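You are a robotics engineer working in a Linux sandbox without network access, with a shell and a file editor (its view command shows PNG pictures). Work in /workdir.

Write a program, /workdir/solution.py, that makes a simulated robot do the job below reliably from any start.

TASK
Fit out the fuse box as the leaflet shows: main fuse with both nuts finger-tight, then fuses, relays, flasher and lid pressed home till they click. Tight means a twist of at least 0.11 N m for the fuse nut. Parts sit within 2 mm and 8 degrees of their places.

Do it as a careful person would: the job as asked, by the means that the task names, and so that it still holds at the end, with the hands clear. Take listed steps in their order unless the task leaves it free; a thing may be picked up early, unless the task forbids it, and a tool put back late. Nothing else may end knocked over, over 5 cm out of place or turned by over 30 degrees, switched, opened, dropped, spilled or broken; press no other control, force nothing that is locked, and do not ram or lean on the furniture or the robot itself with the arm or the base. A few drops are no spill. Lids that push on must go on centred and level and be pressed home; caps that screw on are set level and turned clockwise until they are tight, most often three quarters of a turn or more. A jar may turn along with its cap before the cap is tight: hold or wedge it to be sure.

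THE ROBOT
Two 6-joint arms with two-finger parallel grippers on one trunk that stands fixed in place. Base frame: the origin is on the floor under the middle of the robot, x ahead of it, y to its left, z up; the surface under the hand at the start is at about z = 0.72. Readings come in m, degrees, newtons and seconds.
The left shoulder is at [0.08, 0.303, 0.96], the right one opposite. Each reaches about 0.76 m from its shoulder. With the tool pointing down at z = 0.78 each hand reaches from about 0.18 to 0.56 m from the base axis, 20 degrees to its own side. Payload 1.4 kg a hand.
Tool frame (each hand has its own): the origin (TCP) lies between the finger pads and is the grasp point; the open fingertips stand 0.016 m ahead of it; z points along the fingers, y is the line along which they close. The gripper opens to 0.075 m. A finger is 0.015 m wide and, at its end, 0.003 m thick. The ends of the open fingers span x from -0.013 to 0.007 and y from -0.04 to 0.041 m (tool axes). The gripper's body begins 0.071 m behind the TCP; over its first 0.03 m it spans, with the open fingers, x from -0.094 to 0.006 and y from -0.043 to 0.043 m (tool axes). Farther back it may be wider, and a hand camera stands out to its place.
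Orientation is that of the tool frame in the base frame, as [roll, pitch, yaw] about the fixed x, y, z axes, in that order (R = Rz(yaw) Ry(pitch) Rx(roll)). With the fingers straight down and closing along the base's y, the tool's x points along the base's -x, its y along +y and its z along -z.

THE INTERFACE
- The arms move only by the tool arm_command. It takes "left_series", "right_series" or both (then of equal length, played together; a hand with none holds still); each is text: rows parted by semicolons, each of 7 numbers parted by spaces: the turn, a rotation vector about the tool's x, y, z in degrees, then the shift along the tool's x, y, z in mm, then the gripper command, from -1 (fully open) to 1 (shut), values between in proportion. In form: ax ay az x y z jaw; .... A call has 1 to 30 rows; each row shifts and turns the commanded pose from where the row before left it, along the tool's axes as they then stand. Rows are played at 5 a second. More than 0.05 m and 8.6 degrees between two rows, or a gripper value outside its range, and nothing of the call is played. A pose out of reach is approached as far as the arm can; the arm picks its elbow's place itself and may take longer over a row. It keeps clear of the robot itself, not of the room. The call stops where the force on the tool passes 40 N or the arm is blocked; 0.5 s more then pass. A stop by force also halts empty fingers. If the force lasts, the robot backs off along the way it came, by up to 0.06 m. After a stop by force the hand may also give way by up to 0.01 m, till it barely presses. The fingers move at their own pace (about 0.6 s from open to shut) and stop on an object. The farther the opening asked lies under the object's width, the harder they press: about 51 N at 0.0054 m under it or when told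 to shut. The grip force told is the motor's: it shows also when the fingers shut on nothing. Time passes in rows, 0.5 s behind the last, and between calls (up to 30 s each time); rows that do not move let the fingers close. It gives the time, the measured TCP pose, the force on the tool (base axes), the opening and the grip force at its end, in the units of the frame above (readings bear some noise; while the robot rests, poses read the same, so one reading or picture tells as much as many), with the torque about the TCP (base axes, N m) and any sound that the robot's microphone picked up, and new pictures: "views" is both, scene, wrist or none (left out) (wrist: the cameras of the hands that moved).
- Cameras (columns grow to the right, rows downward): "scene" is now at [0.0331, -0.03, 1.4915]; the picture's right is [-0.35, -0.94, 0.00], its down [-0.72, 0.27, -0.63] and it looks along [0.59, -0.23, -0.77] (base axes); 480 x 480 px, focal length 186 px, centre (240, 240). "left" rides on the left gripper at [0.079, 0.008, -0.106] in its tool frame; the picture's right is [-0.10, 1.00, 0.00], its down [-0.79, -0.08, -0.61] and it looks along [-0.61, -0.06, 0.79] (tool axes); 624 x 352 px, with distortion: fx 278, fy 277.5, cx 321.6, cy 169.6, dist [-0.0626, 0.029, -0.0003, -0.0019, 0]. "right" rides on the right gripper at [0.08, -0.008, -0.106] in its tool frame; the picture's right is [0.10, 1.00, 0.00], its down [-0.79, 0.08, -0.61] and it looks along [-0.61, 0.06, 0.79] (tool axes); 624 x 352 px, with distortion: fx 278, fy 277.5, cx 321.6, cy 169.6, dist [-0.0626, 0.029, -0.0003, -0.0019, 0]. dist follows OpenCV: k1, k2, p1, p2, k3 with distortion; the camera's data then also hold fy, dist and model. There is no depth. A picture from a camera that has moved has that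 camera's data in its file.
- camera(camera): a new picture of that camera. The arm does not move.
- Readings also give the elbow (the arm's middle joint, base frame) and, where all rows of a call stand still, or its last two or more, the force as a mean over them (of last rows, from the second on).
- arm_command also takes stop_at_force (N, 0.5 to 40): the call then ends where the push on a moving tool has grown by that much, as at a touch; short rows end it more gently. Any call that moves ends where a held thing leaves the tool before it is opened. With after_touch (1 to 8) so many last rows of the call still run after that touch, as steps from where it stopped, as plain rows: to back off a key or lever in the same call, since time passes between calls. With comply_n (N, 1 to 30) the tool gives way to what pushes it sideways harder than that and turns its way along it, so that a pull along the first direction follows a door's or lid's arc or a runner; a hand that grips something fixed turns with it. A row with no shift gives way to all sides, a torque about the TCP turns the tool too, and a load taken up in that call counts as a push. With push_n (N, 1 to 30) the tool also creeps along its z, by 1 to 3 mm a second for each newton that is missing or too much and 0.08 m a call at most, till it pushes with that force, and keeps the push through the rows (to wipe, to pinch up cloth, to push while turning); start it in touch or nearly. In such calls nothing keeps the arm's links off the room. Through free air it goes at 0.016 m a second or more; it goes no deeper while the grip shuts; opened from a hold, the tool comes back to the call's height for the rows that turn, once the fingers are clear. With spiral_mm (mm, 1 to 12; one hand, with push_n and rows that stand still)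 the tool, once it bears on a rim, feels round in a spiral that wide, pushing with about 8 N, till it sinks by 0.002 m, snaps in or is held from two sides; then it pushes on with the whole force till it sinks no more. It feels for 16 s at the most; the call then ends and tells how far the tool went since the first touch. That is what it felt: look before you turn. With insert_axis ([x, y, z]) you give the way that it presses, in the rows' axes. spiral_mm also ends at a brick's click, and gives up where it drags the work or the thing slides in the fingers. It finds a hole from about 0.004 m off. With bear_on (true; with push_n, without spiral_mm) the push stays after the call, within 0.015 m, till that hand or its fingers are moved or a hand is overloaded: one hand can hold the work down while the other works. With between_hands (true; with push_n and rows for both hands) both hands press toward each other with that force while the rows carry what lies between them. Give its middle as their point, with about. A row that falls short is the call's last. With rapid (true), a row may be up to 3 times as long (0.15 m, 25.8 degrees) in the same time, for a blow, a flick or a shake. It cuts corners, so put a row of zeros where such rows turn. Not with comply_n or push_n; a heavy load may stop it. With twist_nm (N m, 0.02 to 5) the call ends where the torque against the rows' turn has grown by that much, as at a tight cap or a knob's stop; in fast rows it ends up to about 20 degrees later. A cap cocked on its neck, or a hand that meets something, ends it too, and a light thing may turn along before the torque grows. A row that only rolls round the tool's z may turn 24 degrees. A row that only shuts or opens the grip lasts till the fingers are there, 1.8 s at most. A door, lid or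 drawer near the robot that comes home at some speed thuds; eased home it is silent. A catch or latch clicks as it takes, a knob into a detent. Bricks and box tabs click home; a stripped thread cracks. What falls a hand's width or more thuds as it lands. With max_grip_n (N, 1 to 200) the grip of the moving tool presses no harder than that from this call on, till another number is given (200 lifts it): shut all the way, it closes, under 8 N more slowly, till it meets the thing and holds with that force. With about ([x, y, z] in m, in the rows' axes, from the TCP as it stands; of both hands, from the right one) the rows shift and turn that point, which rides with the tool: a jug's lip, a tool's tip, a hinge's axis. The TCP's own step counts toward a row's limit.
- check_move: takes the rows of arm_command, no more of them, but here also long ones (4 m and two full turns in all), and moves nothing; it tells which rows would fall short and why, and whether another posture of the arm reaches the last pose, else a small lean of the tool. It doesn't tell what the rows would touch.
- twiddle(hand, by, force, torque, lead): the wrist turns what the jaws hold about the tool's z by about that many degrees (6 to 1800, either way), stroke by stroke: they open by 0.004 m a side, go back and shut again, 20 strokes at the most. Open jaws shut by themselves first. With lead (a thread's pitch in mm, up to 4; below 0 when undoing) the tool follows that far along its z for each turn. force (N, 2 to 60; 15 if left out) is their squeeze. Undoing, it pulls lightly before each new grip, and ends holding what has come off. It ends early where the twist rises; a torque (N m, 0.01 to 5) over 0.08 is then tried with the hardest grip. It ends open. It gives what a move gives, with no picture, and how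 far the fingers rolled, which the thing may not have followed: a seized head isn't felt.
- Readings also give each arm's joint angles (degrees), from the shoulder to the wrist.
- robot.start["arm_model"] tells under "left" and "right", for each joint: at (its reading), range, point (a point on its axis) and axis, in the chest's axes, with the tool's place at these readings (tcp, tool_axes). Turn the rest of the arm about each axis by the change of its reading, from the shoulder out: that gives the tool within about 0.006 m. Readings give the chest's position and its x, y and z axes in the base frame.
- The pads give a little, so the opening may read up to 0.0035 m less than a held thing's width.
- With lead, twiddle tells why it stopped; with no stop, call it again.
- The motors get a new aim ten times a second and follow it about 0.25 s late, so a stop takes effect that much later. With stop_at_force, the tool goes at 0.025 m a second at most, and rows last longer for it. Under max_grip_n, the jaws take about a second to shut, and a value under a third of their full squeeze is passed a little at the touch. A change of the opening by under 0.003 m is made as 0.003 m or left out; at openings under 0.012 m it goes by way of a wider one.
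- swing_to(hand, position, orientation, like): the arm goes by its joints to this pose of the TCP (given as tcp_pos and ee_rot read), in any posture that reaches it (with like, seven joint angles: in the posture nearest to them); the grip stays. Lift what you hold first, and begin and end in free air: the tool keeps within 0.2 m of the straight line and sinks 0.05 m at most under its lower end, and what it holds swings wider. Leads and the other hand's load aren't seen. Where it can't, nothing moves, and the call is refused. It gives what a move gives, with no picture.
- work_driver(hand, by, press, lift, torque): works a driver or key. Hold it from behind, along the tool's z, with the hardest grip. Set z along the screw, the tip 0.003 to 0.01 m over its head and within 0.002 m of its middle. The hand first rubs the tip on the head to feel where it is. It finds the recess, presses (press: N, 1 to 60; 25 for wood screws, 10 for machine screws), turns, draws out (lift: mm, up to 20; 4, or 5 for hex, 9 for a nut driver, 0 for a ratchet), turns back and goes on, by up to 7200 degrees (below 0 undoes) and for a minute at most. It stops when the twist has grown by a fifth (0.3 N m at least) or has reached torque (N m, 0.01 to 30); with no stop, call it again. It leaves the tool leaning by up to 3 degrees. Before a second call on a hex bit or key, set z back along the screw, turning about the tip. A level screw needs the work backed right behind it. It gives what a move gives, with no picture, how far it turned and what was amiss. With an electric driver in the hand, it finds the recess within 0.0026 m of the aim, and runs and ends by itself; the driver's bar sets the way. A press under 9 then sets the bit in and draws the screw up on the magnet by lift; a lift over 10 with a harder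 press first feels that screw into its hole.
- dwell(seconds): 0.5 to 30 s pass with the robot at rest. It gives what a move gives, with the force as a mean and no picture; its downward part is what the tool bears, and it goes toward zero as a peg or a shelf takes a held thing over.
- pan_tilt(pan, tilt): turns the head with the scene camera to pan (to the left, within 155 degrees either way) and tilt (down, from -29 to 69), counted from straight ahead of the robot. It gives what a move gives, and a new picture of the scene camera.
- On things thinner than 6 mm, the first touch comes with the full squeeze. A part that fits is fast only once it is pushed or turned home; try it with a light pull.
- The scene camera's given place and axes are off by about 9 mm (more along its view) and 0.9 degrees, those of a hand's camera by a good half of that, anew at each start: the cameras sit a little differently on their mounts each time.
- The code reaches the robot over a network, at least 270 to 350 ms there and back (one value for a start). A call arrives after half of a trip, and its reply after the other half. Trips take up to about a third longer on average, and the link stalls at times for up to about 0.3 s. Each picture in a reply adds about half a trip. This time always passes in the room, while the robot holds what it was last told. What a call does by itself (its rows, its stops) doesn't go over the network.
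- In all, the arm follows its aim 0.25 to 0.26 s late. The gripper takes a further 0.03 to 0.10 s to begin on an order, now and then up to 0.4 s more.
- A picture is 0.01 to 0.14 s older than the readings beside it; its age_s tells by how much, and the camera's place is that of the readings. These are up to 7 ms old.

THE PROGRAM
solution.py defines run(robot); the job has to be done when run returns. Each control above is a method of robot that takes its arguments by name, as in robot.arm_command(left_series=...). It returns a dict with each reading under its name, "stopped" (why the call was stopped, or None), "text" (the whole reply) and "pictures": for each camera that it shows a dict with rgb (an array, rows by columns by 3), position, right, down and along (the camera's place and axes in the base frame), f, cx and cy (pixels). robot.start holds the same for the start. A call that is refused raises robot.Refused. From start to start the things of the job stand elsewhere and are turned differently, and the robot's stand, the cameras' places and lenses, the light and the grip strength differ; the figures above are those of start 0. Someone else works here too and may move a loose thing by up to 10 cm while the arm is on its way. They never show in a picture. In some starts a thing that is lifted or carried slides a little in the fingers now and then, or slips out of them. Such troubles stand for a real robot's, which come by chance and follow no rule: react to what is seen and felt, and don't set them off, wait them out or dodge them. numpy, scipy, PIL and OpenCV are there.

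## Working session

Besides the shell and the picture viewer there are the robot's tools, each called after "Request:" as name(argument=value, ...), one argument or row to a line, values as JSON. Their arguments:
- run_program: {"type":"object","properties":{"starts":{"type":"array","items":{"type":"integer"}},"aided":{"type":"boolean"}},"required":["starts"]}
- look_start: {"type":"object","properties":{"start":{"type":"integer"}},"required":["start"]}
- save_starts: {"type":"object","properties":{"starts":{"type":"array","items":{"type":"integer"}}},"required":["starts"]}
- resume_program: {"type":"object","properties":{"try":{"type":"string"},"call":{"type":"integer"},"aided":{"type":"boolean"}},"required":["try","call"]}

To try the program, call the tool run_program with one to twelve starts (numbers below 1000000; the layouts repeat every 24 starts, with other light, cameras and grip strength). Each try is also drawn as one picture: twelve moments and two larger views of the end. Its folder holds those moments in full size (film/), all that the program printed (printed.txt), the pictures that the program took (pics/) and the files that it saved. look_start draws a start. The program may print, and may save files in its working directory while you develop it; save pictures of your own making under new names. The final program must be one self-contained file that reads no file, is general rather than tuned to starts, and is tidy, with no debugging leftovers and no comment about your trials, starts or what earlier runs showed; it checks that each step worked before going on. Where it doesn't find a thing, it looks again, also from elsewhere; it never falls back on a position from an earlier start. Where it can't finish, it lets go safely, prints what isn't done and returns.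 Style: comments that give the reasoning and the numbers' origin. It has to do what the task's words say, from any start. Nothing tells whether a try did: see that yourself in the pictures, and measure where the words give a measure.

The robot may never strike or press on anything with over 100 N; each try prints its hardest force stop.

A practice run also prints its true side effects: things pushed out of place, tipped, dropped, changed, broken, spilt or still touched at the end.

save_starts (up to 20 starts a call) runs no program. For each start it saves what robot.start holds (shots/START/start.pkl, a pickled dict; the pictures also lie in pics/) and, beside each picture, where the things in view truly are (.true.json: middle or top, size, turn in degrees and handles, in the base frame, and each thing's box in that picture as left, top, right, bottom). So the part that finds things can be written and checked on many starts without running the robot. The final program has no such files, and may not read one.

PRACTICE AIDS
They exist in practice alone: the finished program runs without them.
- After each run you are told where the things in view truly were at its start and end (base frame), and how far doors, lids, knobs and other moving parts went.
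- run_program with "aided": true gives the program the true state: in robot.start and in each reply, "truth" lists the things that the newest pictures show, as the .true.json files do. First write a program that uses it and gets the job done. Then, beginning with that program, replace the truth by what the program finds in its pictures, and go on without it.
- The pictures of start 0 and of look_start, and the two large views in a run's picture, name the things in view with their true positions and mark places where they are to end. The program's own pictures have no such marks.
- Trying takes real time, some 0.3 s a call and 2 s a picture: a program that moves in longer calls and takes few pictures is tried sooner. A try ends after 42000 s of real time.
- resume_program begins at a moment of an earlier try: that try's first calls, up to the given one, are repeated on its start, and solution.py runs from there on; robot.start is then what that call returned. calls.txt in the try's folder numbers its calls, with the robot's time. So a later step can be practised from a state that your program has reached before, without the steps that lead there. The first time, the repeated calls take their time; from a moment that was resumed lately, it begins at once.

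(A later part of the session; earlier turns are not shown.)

```bash
cd /workdir && cat src/s7_plan.py
```

```text
# ---------------------------------------------------------------- planning
# Most parts lie on their side, and no one grip both lifts them and fits them.  So one hand picks the
# part with its head sticking out, and the other takes it by the head.  A part that lies badly for
# this is first moved to a better place.

RELEASE = 5 * MM        # the fingers open by this much to let go of a fitted part
THREAD = 7.5 * MM       # a nut that rests on its stud is this far above its seat: six turns of an M8 thread
PITCH = 1.25 * MM
NUT_OPENING = 19 * MM   # 2 mm a side beyond its corners
NUT_LIFT = 10 * MM      # the fingers turn back this much higher


def backed(T, distance):
    """Tool poses drawn back, half upward and half along the fingers."""
    way = UP - T[..., :3, 2]
    return poses(T[..., :3, 3] + distance * way / np.linalg.norm(way, axis=-1, keepdims=True), T[..., :3, :3])


def strain(hand, q):
    """A cost for postures near the joints' limits or with a straight elbow; NaN when out of reach."""
    margin = np.minimum(q - hand.limits[:, 0], hand.limits[:, 1] - q).min(-1)
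    return np.clip(1 - margin / (20 * DEG), 0, None) + 2 * np.clip(1 - (q[..., 2] - STRETCHED) / (35 * DEG), 0, None)


def gripper_gap(A, a, B, b):
    """The room between two grippers at the poses A and B with the openings a and b, fingertips aside."""
    (ours, our_radii), (theirs, their_radii) = gripper_points(round(a, 3)), gripper_points(round(b, 3))
    ours, our_radii = apply(inv(B) @ A, ours[our_radii > 0]), our_radii[our_radii > 0]
    return min((cKDTree(theirs[their_radii == r]).query(ours, distance_upper_bound=0.15)[0] - our_radii).min() - r
               for r in np.unique(their_radii)[1:])


@functools.lru_cache(maxsize=1)
def meeting_places():
    """Random poses low over the bench between the arms, among which a handover is sought."""
    places = np.random.default_rng(0).uniform([0.26, -0.12, 0.79], [0.40, 0.12, 0.89], (20000, 3))
    return poses(places, Rotation.random(len(places), random_state=0).as_matrix())


class Planner(Finder):
    def seating(self, hand, part, G, width):
        """The best of the part's equal seats for a hand that holds it by G: cost, pose in the box frame."""
        seats = part.seat @ part.kind.turns
        lift = shift(z=THREAD * (part.kind.name == "nut"))      # a nut is gripped anew as it goes down
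        T = self.box @ seats @ G
        cost = strain(hand, hand.postures(T, STRETCHED + 6 * DEG)) + strain(hand, hand.postures(shift(z=part.kind.entry + 0.012) @ T, STRETCHED))
        cost += 0.3 * (1 + T[:, :3, 0] @ self.box[:3, 0])        # from the front the camera sees most marks
        for k in np.argsort(cost)[:(cost < 9).sum()]:
            if self.room(hand, lift @ T[k], width + RELEASE, [part])[0] > 0.5 * MM:
                return cost[k], seats[k]
        return np.inf, None

    def fitting_grips(self, part, slack=0.7):
        """The hands and grips that can fit the part, from the best to those that cost `slack` more."""
        options = [(self.seating(hand, part, grip.G, grip.width)[0] + abs(grip.lean) / (25 * DEG) + (grip.width > 20 * MM) * 0.5, hand, grip)
                   for hand in self.hands for grip in part.kind.top_grips]
        options.sort(key=lambda option: option[0])
        return [option for option in options if option[0] < min(options[0][0] + slack, np.inf)]

    def ways(self, part, up, fitting):
        """The hands and grips that can start the part to its seat when it lies with `up` upward."""
        if up[2] > 0.5:
            return fitting
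        ways = []
        for grip in part.kind.side_grips(up) if up[2] > -0.5 and not part.kind.flat else ():
            for hand in self.hands:
                costs = (cost for cost, taker, top in fitting
                         if taker is not hand and gripper_gap(grip.G, grip.width + 0.012, top.G, top.width + 0.01) > 8 * MM)
                ways += [(cost + abs(grip.lean) / (40 * DEG), hand, grip) for cost in itertools.islice(costs, 1)]
        return ways

    def grasp_cost(self, hand, part, T, grip, elbow=BENT):
        """Cost of closing the fingers at the pose T, and the opening to come with."""
        cost = strain(hand, hand.postures(T, elbow)) + 0 * strain(hand, hand.postures(backed(T, 0.035), STRETCHED))
        if cost < 9:
            way = np.array([backed(T, d) for d in (1.5 * MM, 8 * MM, 20 * MM, 35 * MM)])
            for k, spare in enumerate((16 * MM, 10 * MM, 6 * MM)):
                opening = min(grip.width + spare, FULL_OPENING)
                room = self.room(hand, way, opening, [part] if part.kind.name != "lid" else [], floor=False).min()
                if room > 0.5 * MM and self.room(hand, way[0], opening, [part])[0] > 0:
                    return cost + 0.5 * k + np.clip(1.5 - room / (2 * MM), 0, None), opening
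        return np.inf, None

    def direct(self, part, fitting):
        """A hand, grip and opening with which the part can go from where it lies to its seat."""
        options = [(cost + extra, hand, grip, opening) for cost, hand, grip in self.ways(part, part.kind.up(part.T), fitting)
                   for extra, opening in [self.grasp_cost(hand, part, part.T @ grip.G, grip)] if extra < 2.5]
        return min(options, key=lambda option: option[0])[1:] if options else None

    def fetches(self, part):
        """Hands, grips, twists and openings that can lift the part, best first.  Where no grip is in
        reach, the fingers come twisted against the part and turn it as they close."""
        up, options = part.kind.up(part.T), []
        for twists in ([0], [-12, 12], [-25, 25], [-38, 38]):
            for hand, grip, twist in itertools.product(self.hands, part.kind.any_grips(up), np.array(twists) * DEG):
                T = part.T @ pose(R=rot(up * twist)) @ grip.G
                extra, opening = self.grasp_cost(hand, part, T, grip, STRETCHED)
                if extra < 9:
                    cost = extra + abs(grip.lean) / (30 * DEG) + 3 * (1 - grip.depth / part.kind.deepest(up)) + 0.7 * abs(grip.G[2, 1])
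                    options.append((cost + abs(twist) / (15 * DEG), hand, grip, twist, opening))
            if options:
                return sorted(options, key=lambda option: option[0])
        return []

    def dragging(self, part):
        """How a fingertip on its top can drag a part away from walls, and toward the middle of an arm's
        reach: the hand, the tool's pose in the part's frame, and the shift.  None if it cannot."""
        skin, lengths, drags = part.kind.shape.edges[0, ::2].astype(np.float32), np.arange(0, 0.101, 0.005), []
        for way in [rot(UP * angle) @ X for angle in np.arange(0, 360, 15) * DEG]:
            T = poses(part.T[:3, 3] + np.outer(lengths, way), part.T[:3, :3])
            room = clearances(T, skin, 0 * skin[:, 0], self.solids([part]))
            reach = np.min([np.linalg.norm((T[:, :3, 3] - hand.shoulder)[:, :2], axis=1) for hand in self.hands], 0)
            cost = np.clip([(reach - 0.62) / 0.015, (0.28 - T[:, 0, 3]) / 0.015, (0.02 - room) / 0.005], 0, None).sum(0) + lengths / 0.06
            cost[np.cumsum(room < min(room[0], 3 * MM) - 1 * MM) > 0] = np.inf
            k = 2 + cost[2:].argmin()
            if cost[k] < np.inf:
                drags.append((cost[k], lengths[k] * way))
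        for _, move in sorted(drags, key=lambda drag: drag[0])[:6]:
            cost, hand, T = min([self.pressing(hand, part, move) for hand in self.hands], key=lambda option: option[0])
            if cost < np.inf:
                return hand, inv(part.T) @ T, move
        return None

    def pressing(self, hand, part, move):
        """Cost, hand and tool pose for dragging a part by `move` with the shut fingers."""
        body, up = part.kind.shape.solids[part.kind.name == "lid"].corners, part.kind.up(part.T)
        top = apply(part.T, body[body @ up > (body @ up).max() - 0.3 * MM])
        spots = top.mean(0) + np.vstack([share * (top - top.mean(0)) for share in (0.15, 0.6)][part.kind.name == "lid":])
        k, lean, roll, side = combinations(np.arange(len(spots)), np.arange(-40, 63, 4) * DEG, np.arange(-90, 91, 30) * DEG, np.array([-25, 0, 25]) * DEG)
        R = attitudes(heading(part.T[:3, 3] - hand.shoulder), lean, roll, side)
        edge = np.c_[-np.tanh(8 * R[:, 2, :2]) * (6.5 * MM, 3 * MM), np.full(len(R), TIP)]        # where the fingertips bear
        T = poses(spots[k] - np.einsum("nij,nj->ni", R, edge), R)
        off = (spots - top.mean(0)) / np.linalg.norm(top - top.mean(0), axis=1).max()
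        cost = (2 * np.linalg.norm(off, axis=1) + off @ unit(move))[k]        # pressed at its front, a tall part tips over
        cost += strain(hand, hand.postures(T, STRETCHED)) + 0 * strain(hand, hand.postures(backed(T, 0.035), STRETCHED)) + 4 * (1 + R[:, 2, 2])
        fine = np.argsort(cost)[:min(400, (cost < 99).sum())]
        for first in range(0, len(fine), 16):
            some = fine[first:first + 16]
            for i in some[self.room(hand, T[some], 0.0, [part]) > 0]:
                way = np.array([pose(share * move) @ T[i] for share in (0.25, 0.5, 0.75, 1.0)] + [backed(T[i], 0.035)])
                if not np.isnan(hand.postures(way, STRETCHED - 2 * DEG)).any() and self.room(hand, way, 0.0, [part]).min() > 0:
                    return cost[i], hand, T[i]
        return np.inf, hand, None

    def free_places(self, part):
        """Places on the bench with room for the part and the fingers, and a cost for each."""
        places = grid(np.arange(0.26, 0.56, 0.02), np.arange(-0.34, 0.35, 0.02), self.bench).reshape(-1, 3)
        radius = np.linalg.norm(part.kind.shape.corners[:, :2], axis=1).max() if part.kind.flat else part.kind.shape.high[2] * 2
        solids = self.solids([part])
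        room = np.min([np.linalg.norm(np.clip(np.abs(apply(inv(S), places + (0, 0, 0.004))) - half, 0, None), axis=1) for S, half in solids], 0) - radius
        cost = np.clip(1 - room / 0.04, 0, None) * 2 + np.linalg.norm(places[:, :2] - (0.32, 0), axis=1) * 3
        keep = np.flatnonzero(room > (-0.03 if part.kind.name == "lid" else 0.008))
        keep = keep[np.argsort(cost[keep])[:70]]
        return places[keep], cost[keep]

    def staging(self, part, hand, G, fitting):
        """Where a hand that holds the part by G best lays it down: cost and pose.

        Best is a pose from which it can go to its seat.  A part that lies on a wrong face is laid
        on a better one if the grip allows.
        """
        kind, (places, crowded) = part.kind, self.free_places(part)
        k, yaw = combinations(np.arange(len(places)), np.arange(0, 360, 15) * DEG)
        now, options = kind.up(part.T), []
        for up in [now] + [np.cross(G[:3, 1], now).round(6) * sign for sign in (1, -1)]:
            if G[:3, 2] @ up > -0.6 or kind.up(pose(R=np.array([up] * 3))) @ up < 0.99:
                continue
            P = kind.resting(up, places[k, 0], places[k, 1], yaw, self.bench)
            cost = crowded[k] + strain(hand, hand.postures(P @ G, STRETCHED + 8 * DEG)) + 2.0 * (up @ now < 0.9)
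            P, cost = P[cost < 9], cost[cost < 9]
            stuck = 8.0 - 3 * (up[2] if kind.flat else -abs(up[2])) + 8 * np.linalg.norm(P[:, :2, 3] - (0.32, 0), axis=1)
            options += [(c, T, None) for c, T in zip(cost + stuck, P)]
            for way in self.ways(part, up, fitting)[:12]:
                total = cost + way[0] - fitting[0][0] + 2 * strain(way[1], way[1].postures(P @ way[2].G))
                options += [(total[i], P[i], way) for i in np.argsort(total)[:40] if total[i] < 20]
        options.sort(key=lambda option: option[0])
        for cost, P, way in options[:150]:
            if self.can_lay(part, hand, P, G) and (way is None or self.grasp_cost(way[1], part, P @ way[2].G, way[2])[0] < 1.5):
                return cost, P
        return np.inf, None

    def can_lay(self, part, hand, P, G):
        skin = part.kind.shape.edges[0].astype(np.float32)
        opening = np.ptp(part.kind.body.corners @ G[:3, 1]) + 0.012
        return (clearances(P[None], skin, np.zeros(len(skin), np.float32), self.solids([part]))[0] > 8 * MM
                and self.room(hand, shift(z=1.5 * MM) @ P @ G, opening, [part])[0] > 0
                and self.room(hand, P @ G, opening, [part], floor=False)[0] > 5 * MM
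                and not np.isnan(hand.postures(shift(z=0.03) @ P @ G, STRETCHED)[0]))

    def meeting(self, giver, taker, fitting):
        """A pose in the air for the part that `giver` holds, and the grip by which `taker` takes it."""
        A, best = inv(giver.grip), (np.inf, None, None)
        places = meeting_places()
        cost = strain(giver, giver.postures(places @ A)) + 3 * (places[:, 2, 3] - 0.79)
        places, cost = places[cost < 9], cost[cost < 9]
        for extra, hand, grip in fitting:
            if hand is taker and extra < best[0] and gripper_gap(A, giver.opening + 0.012, grip.G, grip.width + 0.01) > 6 * MM:
                away = grip.G @ shift(z=-0.05)
                total = extra + cost + strain(taker, taker.postures(places @ grip.G)) + 0.5 * strain(taker, taker.postures(places @ away, STRETCHED))
                for k in np.argsort(total)[:30]:
                    if total[k] < best[0] and min(self.room(giver, places[k] @ np.array([A, A @ shift(z=-0.05)])).min(),
                                                  self.room(taker, places[k] @ np.array([grip.G, away]), 0.04).min()) > 0.02:
                        best = total[k], places[k], grip
        return best[1:]

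    def stroke(self, hand, part, height):
        """The longest clockwise stroke of a nut at `height` above its seat: tool poses 5 degrees apart.

        The main fuse's body stands 12 mm from the stud, so that a finger can pass it only above its top.
        The open fingers need room only where they come down and where they let go.
        """
        turns = poses((0, 0, height), Rotation.from_rotvec(np.outer(np.arange(0, -540, -5) * DEG, Z)).as_matrix())
        best = 0, None
        for lean, depth in itertools.product((0, 10, -10, 20, -20, 30, 40), (5.5 * MM, 4 * MM)):
            T = self.box @ part.seat @ turns @ Grip(part.kind, Z, Y, lean * DEG, depth).G
            fine = ~np.isnan(hand.postures(T, STRETCHED + 6 * DEG)[:, 0] + hand.postures(shift(z=NUT_LIFT) @ T, STRETCHED)[:, 0])
            ends = fine.copy()
            if fine.any():
                ends[fine], fine[fine] = [self.room(hand, T[fine], opening, [part]) > 0.3 * MM for opening in (NUT_OPENING, 13 * MM)]
            for a, b in np.flatnonzero(np.diff(np.r_[0, fine, 0])).reshape(-1, 2):
                free = a + np.flatnonzero(ends[a:b])
                if len(free):
                    span = min(free[-1] - free[0], 50)
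                    value = ((span + 3) // 12 * 12 + 0.2 * span) * (1 - abs(lean) / 150) * (depth / (5.5 * MM)) ** 0.7
                    if value > best[0]:        # each grip turns the nut to the nearest flat: only whole sixths of a turn count
                        length = min(span, (span + 3) // 12 * 12) or span
                        first = free[np.abs(free - (free[0] + free[-1] - length) / 2).argmin()]
                        best = value, T[first:free[np.abs(free - first - length).argmin()] + 1]
        return best[1]
```

```bash
cd /workdir && cat src/s8_work.py src/s9_fit.py
```

```text
# ---------------------------------------------------------------- handling

DRAG_PUSH = 4.0         # N; well over what the joints' friction makes uncertain
AWKWARD = 5.0           # a grip that costs more than this is a last resort


class Handler(Planner):
    def shut(self, hand, width):
        """Closes the fingers; tells whether they hold something of this width.  The pads give by up to 3.5 mm."""
        hand.jaw = 1.0
        hand.play([hand.command] * 3)
        log('shut', hand.side, hand.opening, '%.4f' % width)  #DBG
        return width - 3.5 * MM < hand.opening < width + 2 * MM

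    def lower(self, hand, T, within=0.5 * MM):
        """Brings the fingers down until they or their load touch, at about the pose T."""
        way = hand.lever((0, 0, TIP))[1]
        hand.settle(pose(way / way[2] * 2 * MM) @ T, within=within, scale=(1, 1, 0.5))
        hand.dip(2 * MM, 1.2)

    def withdraw(self, hand, distance=0.04):
        """Straight up at first, to get clear of the neighbours; a stretched arm has to draw in as well."""
        start = hand.tool()
        for rise in (0.4 * distance, 0.15 * distance, 0.0):
            corner, end = shift(z=rise) @ start, backed(shift(z=rise) @ start, distance - rise)
            if not np.isnan(hand.postures(np.array([corner, end]), STRETCHED - 3 * DEG, 1.5 * DEG)).any():
                return hand.follow(hand.line(corner) + hand.line(end, start=hand.solve(corner, STRETCHED - 4 * DEG, DEG)))
        hand.follow(hand.arc(hand.q + np.array([0, -6, 6, 0, 0, 0]) * DEG))        # the shoulder up, the elbow in

    def approach(self, hand, part, G):
        """Brings the hand to 35 mm from the pose G in the part's frame, and makes sure that the part is there."""
        self.travel(hand, hand.solve(backed(part.T @ G, 0.035)))
        if not self.locate(part, self.look(hand)) and not part.doubted:
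            part.doubted = True        # if it is found here again, it was only glare
            raise Trouble("the %s is not where it was" % part.name)

    def close_in(self, hand, part, G):
        hand.go(backed(part.T @ G, 8 * MM))
        hand.settle(backed(part.T @ G, 8 * MM), within=1.5 * MM)
        self.locate(part, self.look(hand), read=False)

    def drag(self, part, hand, G, move):
        log('DRAG', part.name, hand.side, move / MM, hand.solve(part.T @ G) / DEG, (part.T @ G)[2, :3])  #DBG
        hand.set_opening(0.0)
        start = part.T
        self.approach(hand, part, G)
        G = inv(part.T) @ pose((part.T - start)[:3, 3]) @ start @ G        # how it is turned does not matter
        self.close_in(hand, part, G)
        self.lower(hand, part.T @ G, 1 * MM)
        hand.follow(hand.line(pose(move) @ hand.tool(), 5 * MM), learn=False, push=DRAG_PUSH)
        log('dragged', hand.force); shot(hand.view(), [(part.kind.shape, pose(move) @ part.T)], 'dragged', size=150)  #DBG
        part.T = pose(move) @ part.T
        self.withdraw(hand)
        self.search_again(part)

    def pick(self, hand, part, grip, opening, twist=0.0):
        log('PICK', part.name, hand.side, grip.up, grip.G[:3, 1], '%.0f %.0f' % (grip.lean / DEG, twist / DEG), '%.4f %.4f' % (grip.depth, opening))  #DBG
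        hand.set_opening(opening)
        G = pose(R=rot(grip.up * twist)) @ grip.G
        planned = part.T @ G
        self.approach(hand, part, G)
        if part.kind.name == "flasher" and abs(grip.up[2]) < 0.5:        # it may have rolled, which does not matter to the grip
            roll = turn(z=heading(part.kind.up(part.T)) - heading(grip.up))
            G, grip = roll @ G, Grip(part.kind, roll[:3, :3] @ grip.up, roll[:3, :3] @ grip.G[:3, 1], grip.lean, grip.depth, grip.out)
        if (np.abs(between(planned, part.T @ G)) > np.array([15, 15, 15, 30, 30, 30]) * U6).any():
            raise Trouble("the %s lies otherwise than it seemed" % part.name)
        self.close_in(hand, part, G)
        if grip.touch:
            self.lower(hand, part.T @ G)
        else:
            hand.settle(part.T @ G, scale=(1, 1, 0.7))
        if not self.shut(hand, grip.width):
            hand.set_opening(opening)
            raise Trouble("the fingers missed the " + part.name)
        grasp = inv(hand.tool()) @ part.T @ pose(R=rot(grip.up * twist))
        hand.load, hand.grip, part.doubted = part, inv(grip.G), False
        hand.grip[0, 3] = grasp[0, 3]
        if not grip.touch:
            hand.grip[2, 3] = grasp[2, 3]
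        self.withdraw(hand)
        self.in_hand(hand)

    def lay(self, hand, P):
        part, T = hand.load, P @ inv(hand.grip)
        log('LAY', part.name, P[:3, 3], part.kind.up(P))  #DBG
        self.travel(hand, hand.solve(shift(z=0.03) @ T))
        hand.go(shift(z=4 * MM) @ T)
        hand.check_load()
        self.lower(hand, T, 1.2 * MM)
        part.T = pose((hand.tool() @ hand.grip - P)[:3, 3] * (1, 1, 0)) @ P
        hand.set_opening(hand.opening + 0.012)
        hand.load = None
        self.withdraw(hand)

    def hand_over(self, giver, fitting):
        taker, part = self.other(giver), giver.load
        P, grip = self.meeting(giver, taker, fitting)
        if P is None:
            raise Trouble("no handover was found for the " + part.name)
        log('MEET', P[:3, 3], (P @ inv(giver.grip))[:3, 2], (P @ grip.G)[:3, 2], grip.G[:3, 1], '%.0f' % (grip.lean / DEG))  #DBG
        self.travel(giver, giver.solve(P @ inv(giver.grip)))
        self.in_hand(giver)
        taker.set_opening(grip.width + 0.01)
        P = giver.tool() @ giver.grip
        self.travel(taker, taker.solve(P @ grip.G @ shift(z=-0.05)), alone=False)
        taker.go(P @ grip.G @ shift(z=-0.02))
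        taker.settle(P @ grip.G @ shift(z=-0.02), within=1.5 * MM)
        view = self.look(taker)
        Q = read_print(part.kind, self.trace_held(part.kind, P, view, (2, 2, 2, 1, 1, 1), view.tool[:3, :3]), [view])
        if np.linalg.norm(between(P, Q)[3:]) > 30 * DEG:
            giver.grip = inv(giver.tool()) @ Q
            raise Trouble("the %s is held the wrong way round" % part.name)
        taker.go(Q @ grip.G @ shift(z=-3 * MM))
        taker.settle(Q @ grip.G)
        if not self.shut(taker, grip.width):
            taker.set_opening(grip.width + 0.01)
            raise Trouble("the %s hand missed the %s" % (taker.side, part.name))
        giver.set_opening(giver.opening + 0.012)
        taker.play([taker.command])
        taker.load, taker.grip, giver.load = part, inv(grip.G), None
        taker.grip[[0, 2], 3] = (inv(taker.tool()) @ Q)[[0, 2], 3]
        giver.go(giver.tool() @ shift(z=-0.05))
        self.in_hand(taker, (1.5, 0.3, 1.5, 1, 2, 1))

    def improve(self, part, fitting, limit):
        """Lifts a part to a better place; drags it if the best grip costs more than `limit`."""
        options, fetches = [], self.fetches(part)
        dragging = None if fetches and fetches[0][0] < limit else self.dragging(part)
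        if dragging is not None:
            return self.drag(part, *dragging)
        for hand in self.hands:
            for cost, _, grip, twist, opening in [option for option in fetches if option[1] is hand][:4]:
                options.append((cost + self.staging(part, hand, grip.G, fitting)[0], hand, grip, opening, twist))
        if not options:
            raise Trouble("no grip can lift the " + part.name)
        _, hand, grip, opening, twist = min(options, key=lambda option: option[0])
        self.pick(hand, part, grip, opening, twist)
        self.put_down(hand, fitting)

    def bring(self, part):
        """Gets the part into a hand that can fit it."""
        for slack, limit in [(0.7, AWKWARD)] * 3 + [(2.0, np.inf)] * 3:
            fitting = self.fitting_grips(part, slack)
            if not fitting:
                raise Trouble("no grip can fit the " + part.name)
            way = self.direct(part, fitting)
            if way is not None:
                hand, grip, opening = way
                self.pick(hand, part, grip, opening)
                if grip.up[2] > 0.5:
                    return hand
                self.hand_over(hand, self.fitting_grips(part, slack + 0.5))
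                return self.other(hand)
            self.improve(part, fitting, limit)
        raise Trouble("the %s could not be brought to its seat" % part.name)

    def put_down(self, hand, fitting):
        P = self.staging(hand.load, hand, inv(hand.grip), fitting)[1]
        if P is None:
            raise Trouble("there is no place for the " + hand.load.name)
        self.lay(hand, P)


# ---------------------------------------------------------------- fitting

# Where a part does not go in, it is tried this far (mm) from where it seems to belong.  The slots take
# a part from about 1 mm off along x, and 1.7 mm along y.
PROBES = [(0, 0), (0, 0), (1.3, 0), (-1.3, 0), (0, 1.5), (0, -1.5), (2.6, 0), (-2.6, 0)]
FORCES = (5.0, 12.0, 20.0, 27.0, 32.0)        # push fits go home at 5 to 25 N; the arm stops at 40
NUT_GRIP = 30.0        # with this squeeze the fingers slip over a nut's corners at 0.2 N m or more


def say(trouble):
    return log('TROUBLE', trouble)  #DBG
    print("Trouble: %s." % trouble)


class Fitter(Handler):
    def height(self, hand, seat):
        """How far the held part is above its seat, by the box's marks."""
        view = self.look(hand)
        hand.check_load()
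        P = inv(self.box_in(view) @ seat) @ view.tool @ hand.grip
        log('at', apply(inv(hand.box), (view.tool @ hand.grip)[:3, 3]) / MM - seat[:3, 3] / MM, rotvec(P[:3, :3]) / DEG, hand.force, hand.heard); shot(view, [(hand.load.kind.shape, view.tool @ hand.grip)], 'at')  #DBG
        return P[2, 3]

    def set_down(self, hand, seat, margin):
        """Steers the held part by the box's marks to `margin` above the box, and lowers it until it touches."""
        kind = hand.load.kind
        foot = apply(hand.grip, (0, 0, kind.shape.low[2]))
        way, above = hand.lever(foot)[1], shift(z=kind.entry) @ seat @ inv(hand.grip)
        hand.go(shift(z=margin + 2 * MM) @ hand.box @ above, learn=False)
        hand.settle(lambda view: pose(way / way[2] * margin) @ self.box_in(view) @ above, foot, margin / 4, scale=(1, 1, 0.5))
        hand.dip(1.3 * margin, 2.0)

    def gauge(self, hand, height):
        """The held part stands on the box, and so should be at its height of entry.  One camera cannot tell
        how far along its line of sight the part is, so that is where the error lies."""
        ray = hand.grip[:3, 3] - hand.eye[:3, 3]
        hand.grip[:3, 3] += ray * np.clip(hand.load.kind.entry - height, -5 * MM, 5 * MM) / (hand.tool()[2, :3] @ ray)
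        log('gauge %.1f' % ((hand.load.kind.entry - height) / MM), hand.grip[:3, 3] / MM)  #DBG

    def push_in(self, hand, seat):
        """Presses the held part down for as long as it gives way.  Returns whether it went home, and its height."""
        kind, height = hand.load.kind, self.height(hand, seat)
        loose, rest = kind.name in ("main", "nut"), THREAD * (kind.name == "nut")
        for force in (3.0, 3.0, 5.0) if loose else FORCES:
            if force > 12 and height > kind.entry - 1.2 * MM:        # it has not found its slot
                break
            hand.press(shift(z=-np.clip(height - rest, 0, 3 * MM)) @ hand.tool(), apply(hand.grip, (0, 0, kind.shape.low[2])), -force * UP)
            log('pressed', force, hand.force)  #DBG
            hand.ease()
            height = self.height(hand, seat)
            if height < rest + 2.5 * MM if loose else "snap" in hand.heard or "click" in hand.heard:
                return True, height
        return False, height

    def insert(self, hand, part):
        """Takes the held part to its seat and presses it home, or sets a nut on its stud."""
        kind, seat = part.kind, self.seating(hand, part, inv(hand.grip), hand.opening)[1]
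        if seat is None:
            raise Trouble("the %s is badly held" % part.name)
        self.travel(hand, hand.solve(shift(z=kind.entry + 0.012) @ self.box @ seat @ inv(hand.grip)))
        self.in_hand(hand)
        hand.box, hand.heard = self.box, ""
        checkpoint(self, 'above ' + part.name)  #DBG
        if not kind.flat:        # a handover leaves some 2 mm of doubt: set it down beside its slot first
            self.set_down(hand, shift(y=-3.7 * MM) @ seat, 4.5 * MM)
            self.gauge(hand, self.height(hand, seat))
        for dx, dy in PROBES:
            self.set_down(hand, shift(dx * MM, dy * MM) @ seat, 2 * MM)
            home, height = self.push_in(hand, seat)
            if home:
                break
            if height < 0.3 * kind.entry:
                raise Trouble("the %s did not click" % part.name)
            if kind.name != "lid":
                self.in_hand(hand)
                self.gauge(hand, self.height(hand, seat))
        else:
            raise Trouble("the %s did not go in" % part.name)
        hand.set_opening(hand.opening + RELEASE)
        hand.load, part.T, part.fitted = None, self.box @ shift(z=THREAD * (kind.name == "nut")) @ seat, True
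        self.withdraw(hand, 0.03)
        shot(hand.view(), [(kind.shape, part.T)], 'done')  #DBG

    def turn_nut(self, hand, path, step):
        """Grips the nut at the first pose and turns it to the last, `step` poses at a time.  Tells whether
        it held still, so that its corners began to prise the fingers open."""
        hand.settle(shift(z=0.6 * NUT_LIFT) @ path[0], within=1.5 * MM)
        hand.settle(lambda view: self.box_in(view) @ inv(self.box) @ path[0], within=0.9 * MM)
        hand.jaw = 1.0
        hand.play([hand.command] * 4, max_grip_n=NUT_GRIP)
        if not 10.5 * MM < hand.opening < 15.5 * MM:
            raise Trouble("the fingers missed the nut")
        least = hand.opening
        for k in range(1, len(path), step):
            postures = [hand.solve(T) for T in path[k:k + step]]
            hand.follow(postures, learn=False, push=2.0)
            least, lag = min(least, hand.opening), postures[-1][5] - hand.q[5]
            log('  turn', k * 5, '%.4f' % hand.opening, '%.2f' % (lag / DEG), hand.force, hand.heard)  #DBG
            if hand.opening > least + 0.6 * MM and lag > 0.7 * DEG:
                return True
        return False

    def screw(self, part):
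        """Runs a nut down its stud, stroke by stroke, until it has twice in a row withstood the fingers."""
        hand, held = self.fitting_grips(part)[0][1], 0
        hand.box = self.box
        while held < 2:
            if part.turned > 11 * 2 * np.pi:
                raise Trouble("the %s does not tighten" % part.name)
            height = max(0.0, THREAD - PITCH * part.turned / (2 * np.pi))
            path = self.stroke(hand, part, height)
            if path is None:
                raise Trouble("the %s cannot be turned" % part.name)
            log('stroke %.0f' % (part.turned / DEG), len(path) * 5 - 5, hand.solve(path[0]) / DEG, hand.solve(path[-1]) / DEG)  #DBG
            part.T = self.box @ shift(z=height) @ part.seat
            hand.set_opening(NUT_OPENING)
            if np.linalg.norm((hand.tool() - path[0])[:3, 3]) > 0.05:
                self.travel(hand, hand.solve(shift(z=NUT_LIFT) @ path[0]))
            self.turn_back(hand, shift(z=NUT_LIFT) @ path[0])
            stuck = self.turn_nut(hand, path, 3 if height < 1.5 * MM else 12)
            held = held + 1 if stuck else 0
            part.turned += 0 if stuck else max(1, round((len(path) - 1) / 12)) * 60 * DEG
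        hand.set_opening(NUT_OPENING)
        hand.play([hand.command], max_grip_n=200)
        part.T = self.box @ part.seat
        self.withdraw(hand, 0.03)

    def turn_back(self, hand, T):
        """Lifts the fingertips to their place in T and turns the tool about them."""
        tip = apply(T, (0, 0, TIP))
        start, end = hand.solve(pose(tip - apply(hand.tool(), (0, 0, TIP))) @ hand.tool()), hand.solve(T)
        hand.follow([hand.solve(pose(tip, hand.tool(q)[:3, :3]) @ shift(z=-TIP)) for q in [start] + hand.arc(end, start)])

    def recover(self):
        """After a mishap: hands clear, and what they hold back on the bench."""
        for hand in self.hands:
            hand.play([hand.q.copy()], max_grip_n=200)
            if hand.load is not None:
                hand.load.T = hand.tool() @ hand.grip
            if not hand.holding():
                if hand.load is not None:
                    hand.load.T[2, 3], hand.load = self.bench, None
                hand.set_opening(hand.opening + RELEASE * (hand.jaw == 1))
        for hand in sorted(self.hands, key=lambda hand: hand.load is not None):
            if self.room(hand, hand.tool())[0] < 0.015:
                self.withdraw(hand)
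            elif np.linalg.norm((hand.tool() - self.other(hand).tool())[:3, 3]) < 0.06:
                hand.go(hand.tool() @ shift(z=-0.05))
        for hand in self.hands:
            if hand.load is not None:
                self.put_down(hand, self.fitting_grips(hand.load))

    def persist(self, step, part, tries):
        """Takes a step with a part; after a mishap it looks for the part and tries anew."""
        for attempt in range(tries):
            try:
                if attempt:
                    self.recover()
                if not part.fitted and (attempt or part.T is None):
                    self.search_again(part)
                if part.T is None:
                    print("The %s was not found." % part.name)
                    break
                return step(part)
            except (Trouble, self.robot.Refused) as trouble:
                say(trouble)
                checkpoint(self, 'trouble')  #DBG
        self.clear_hands()

    def clear_hands(self):
        for _ in range(3):
            try:
                self.recover()
                for hand in sorted(self.hands, key=lambda hand: -abs(hand.tool()[1, 3])):
                    self.park(hand)
                return
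            except (Trouble, self.robot.Refused) as trouble:
                say(trouble)

    def gather(self, part):
        """Moves a part nearer now if the ones that are fitted before it would stand in the way."""
        for limit in (AWKWARD, AWKWARD, np.inf):
            later = copy.copy(self)
            later.parts = [copy.copy(other) for other in self.parts[:self.parts.index(part)]] + self.parts[self.parts.index(part):]
            for other in later.parts[:self.parts.index(part)]:
                other.T = self.box @ other.seat
            if apply(inv(self.box), part.T[:3, 3])[0] < 0 or any(option[0] < AWKWARD for option in later.fetches(part)):
                return
            self.improve(part, self.fitting_grips(part), limit)

    def fit(self, part):
        if not part.fitted:
            self.insert(self.bring(part), part)
        if part.kind.name == "nut":
            self.screw(part)
        part.done = True
        log('RESULT', part.name); checkpoint(self, 'done ' + part.name)  #DBG

    def prepare(self):
        for hand in self.hands:
            self.park(hand)
        self.find_box()
        for hand in self.nearest_first(self.box[:3, 3]):
            self.study_box(hand)
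        checkpoint(self, 'calibrated')  #DBG
        self.search(self.parts)
        checkpoint(self, 'found')  #DBG

    def fit_all(self):
        """Follows the leaflet.  Nuts go only onto the main fuse, and the lid only onto a finished box."""
        main, lid = self.parts[0], self.parts[-1]
        for part in self.parts[1:-1]:
            if part.T is not None and not part.fitted:
                self.persist(self.gather, part, 2)
        checkpoint(self, 'gathered')  #DBG
        for part in 2 * self.parts:
            before = self.parts[:-1] if part is lid else [main] * (part.kind.name == "nut")
            if not part.done and all(other.done for other in before):
                self.persist(self.fit, part, 5)


def run(robot):
    fitter = Fitter(robot)
    try:
        fitter.prepare()
        fitter.fit_all()
    except (Trouble, robot.Refused) as trouble:
        say(trouble)
    if fitter.box is not None:
        fitter.clear_hands()
    missing = [part.name for part in fitter.parts if not part.done]
    print("Not done: " + ", ".join(missing) if missing else "The fuse box is fitted out.")
```

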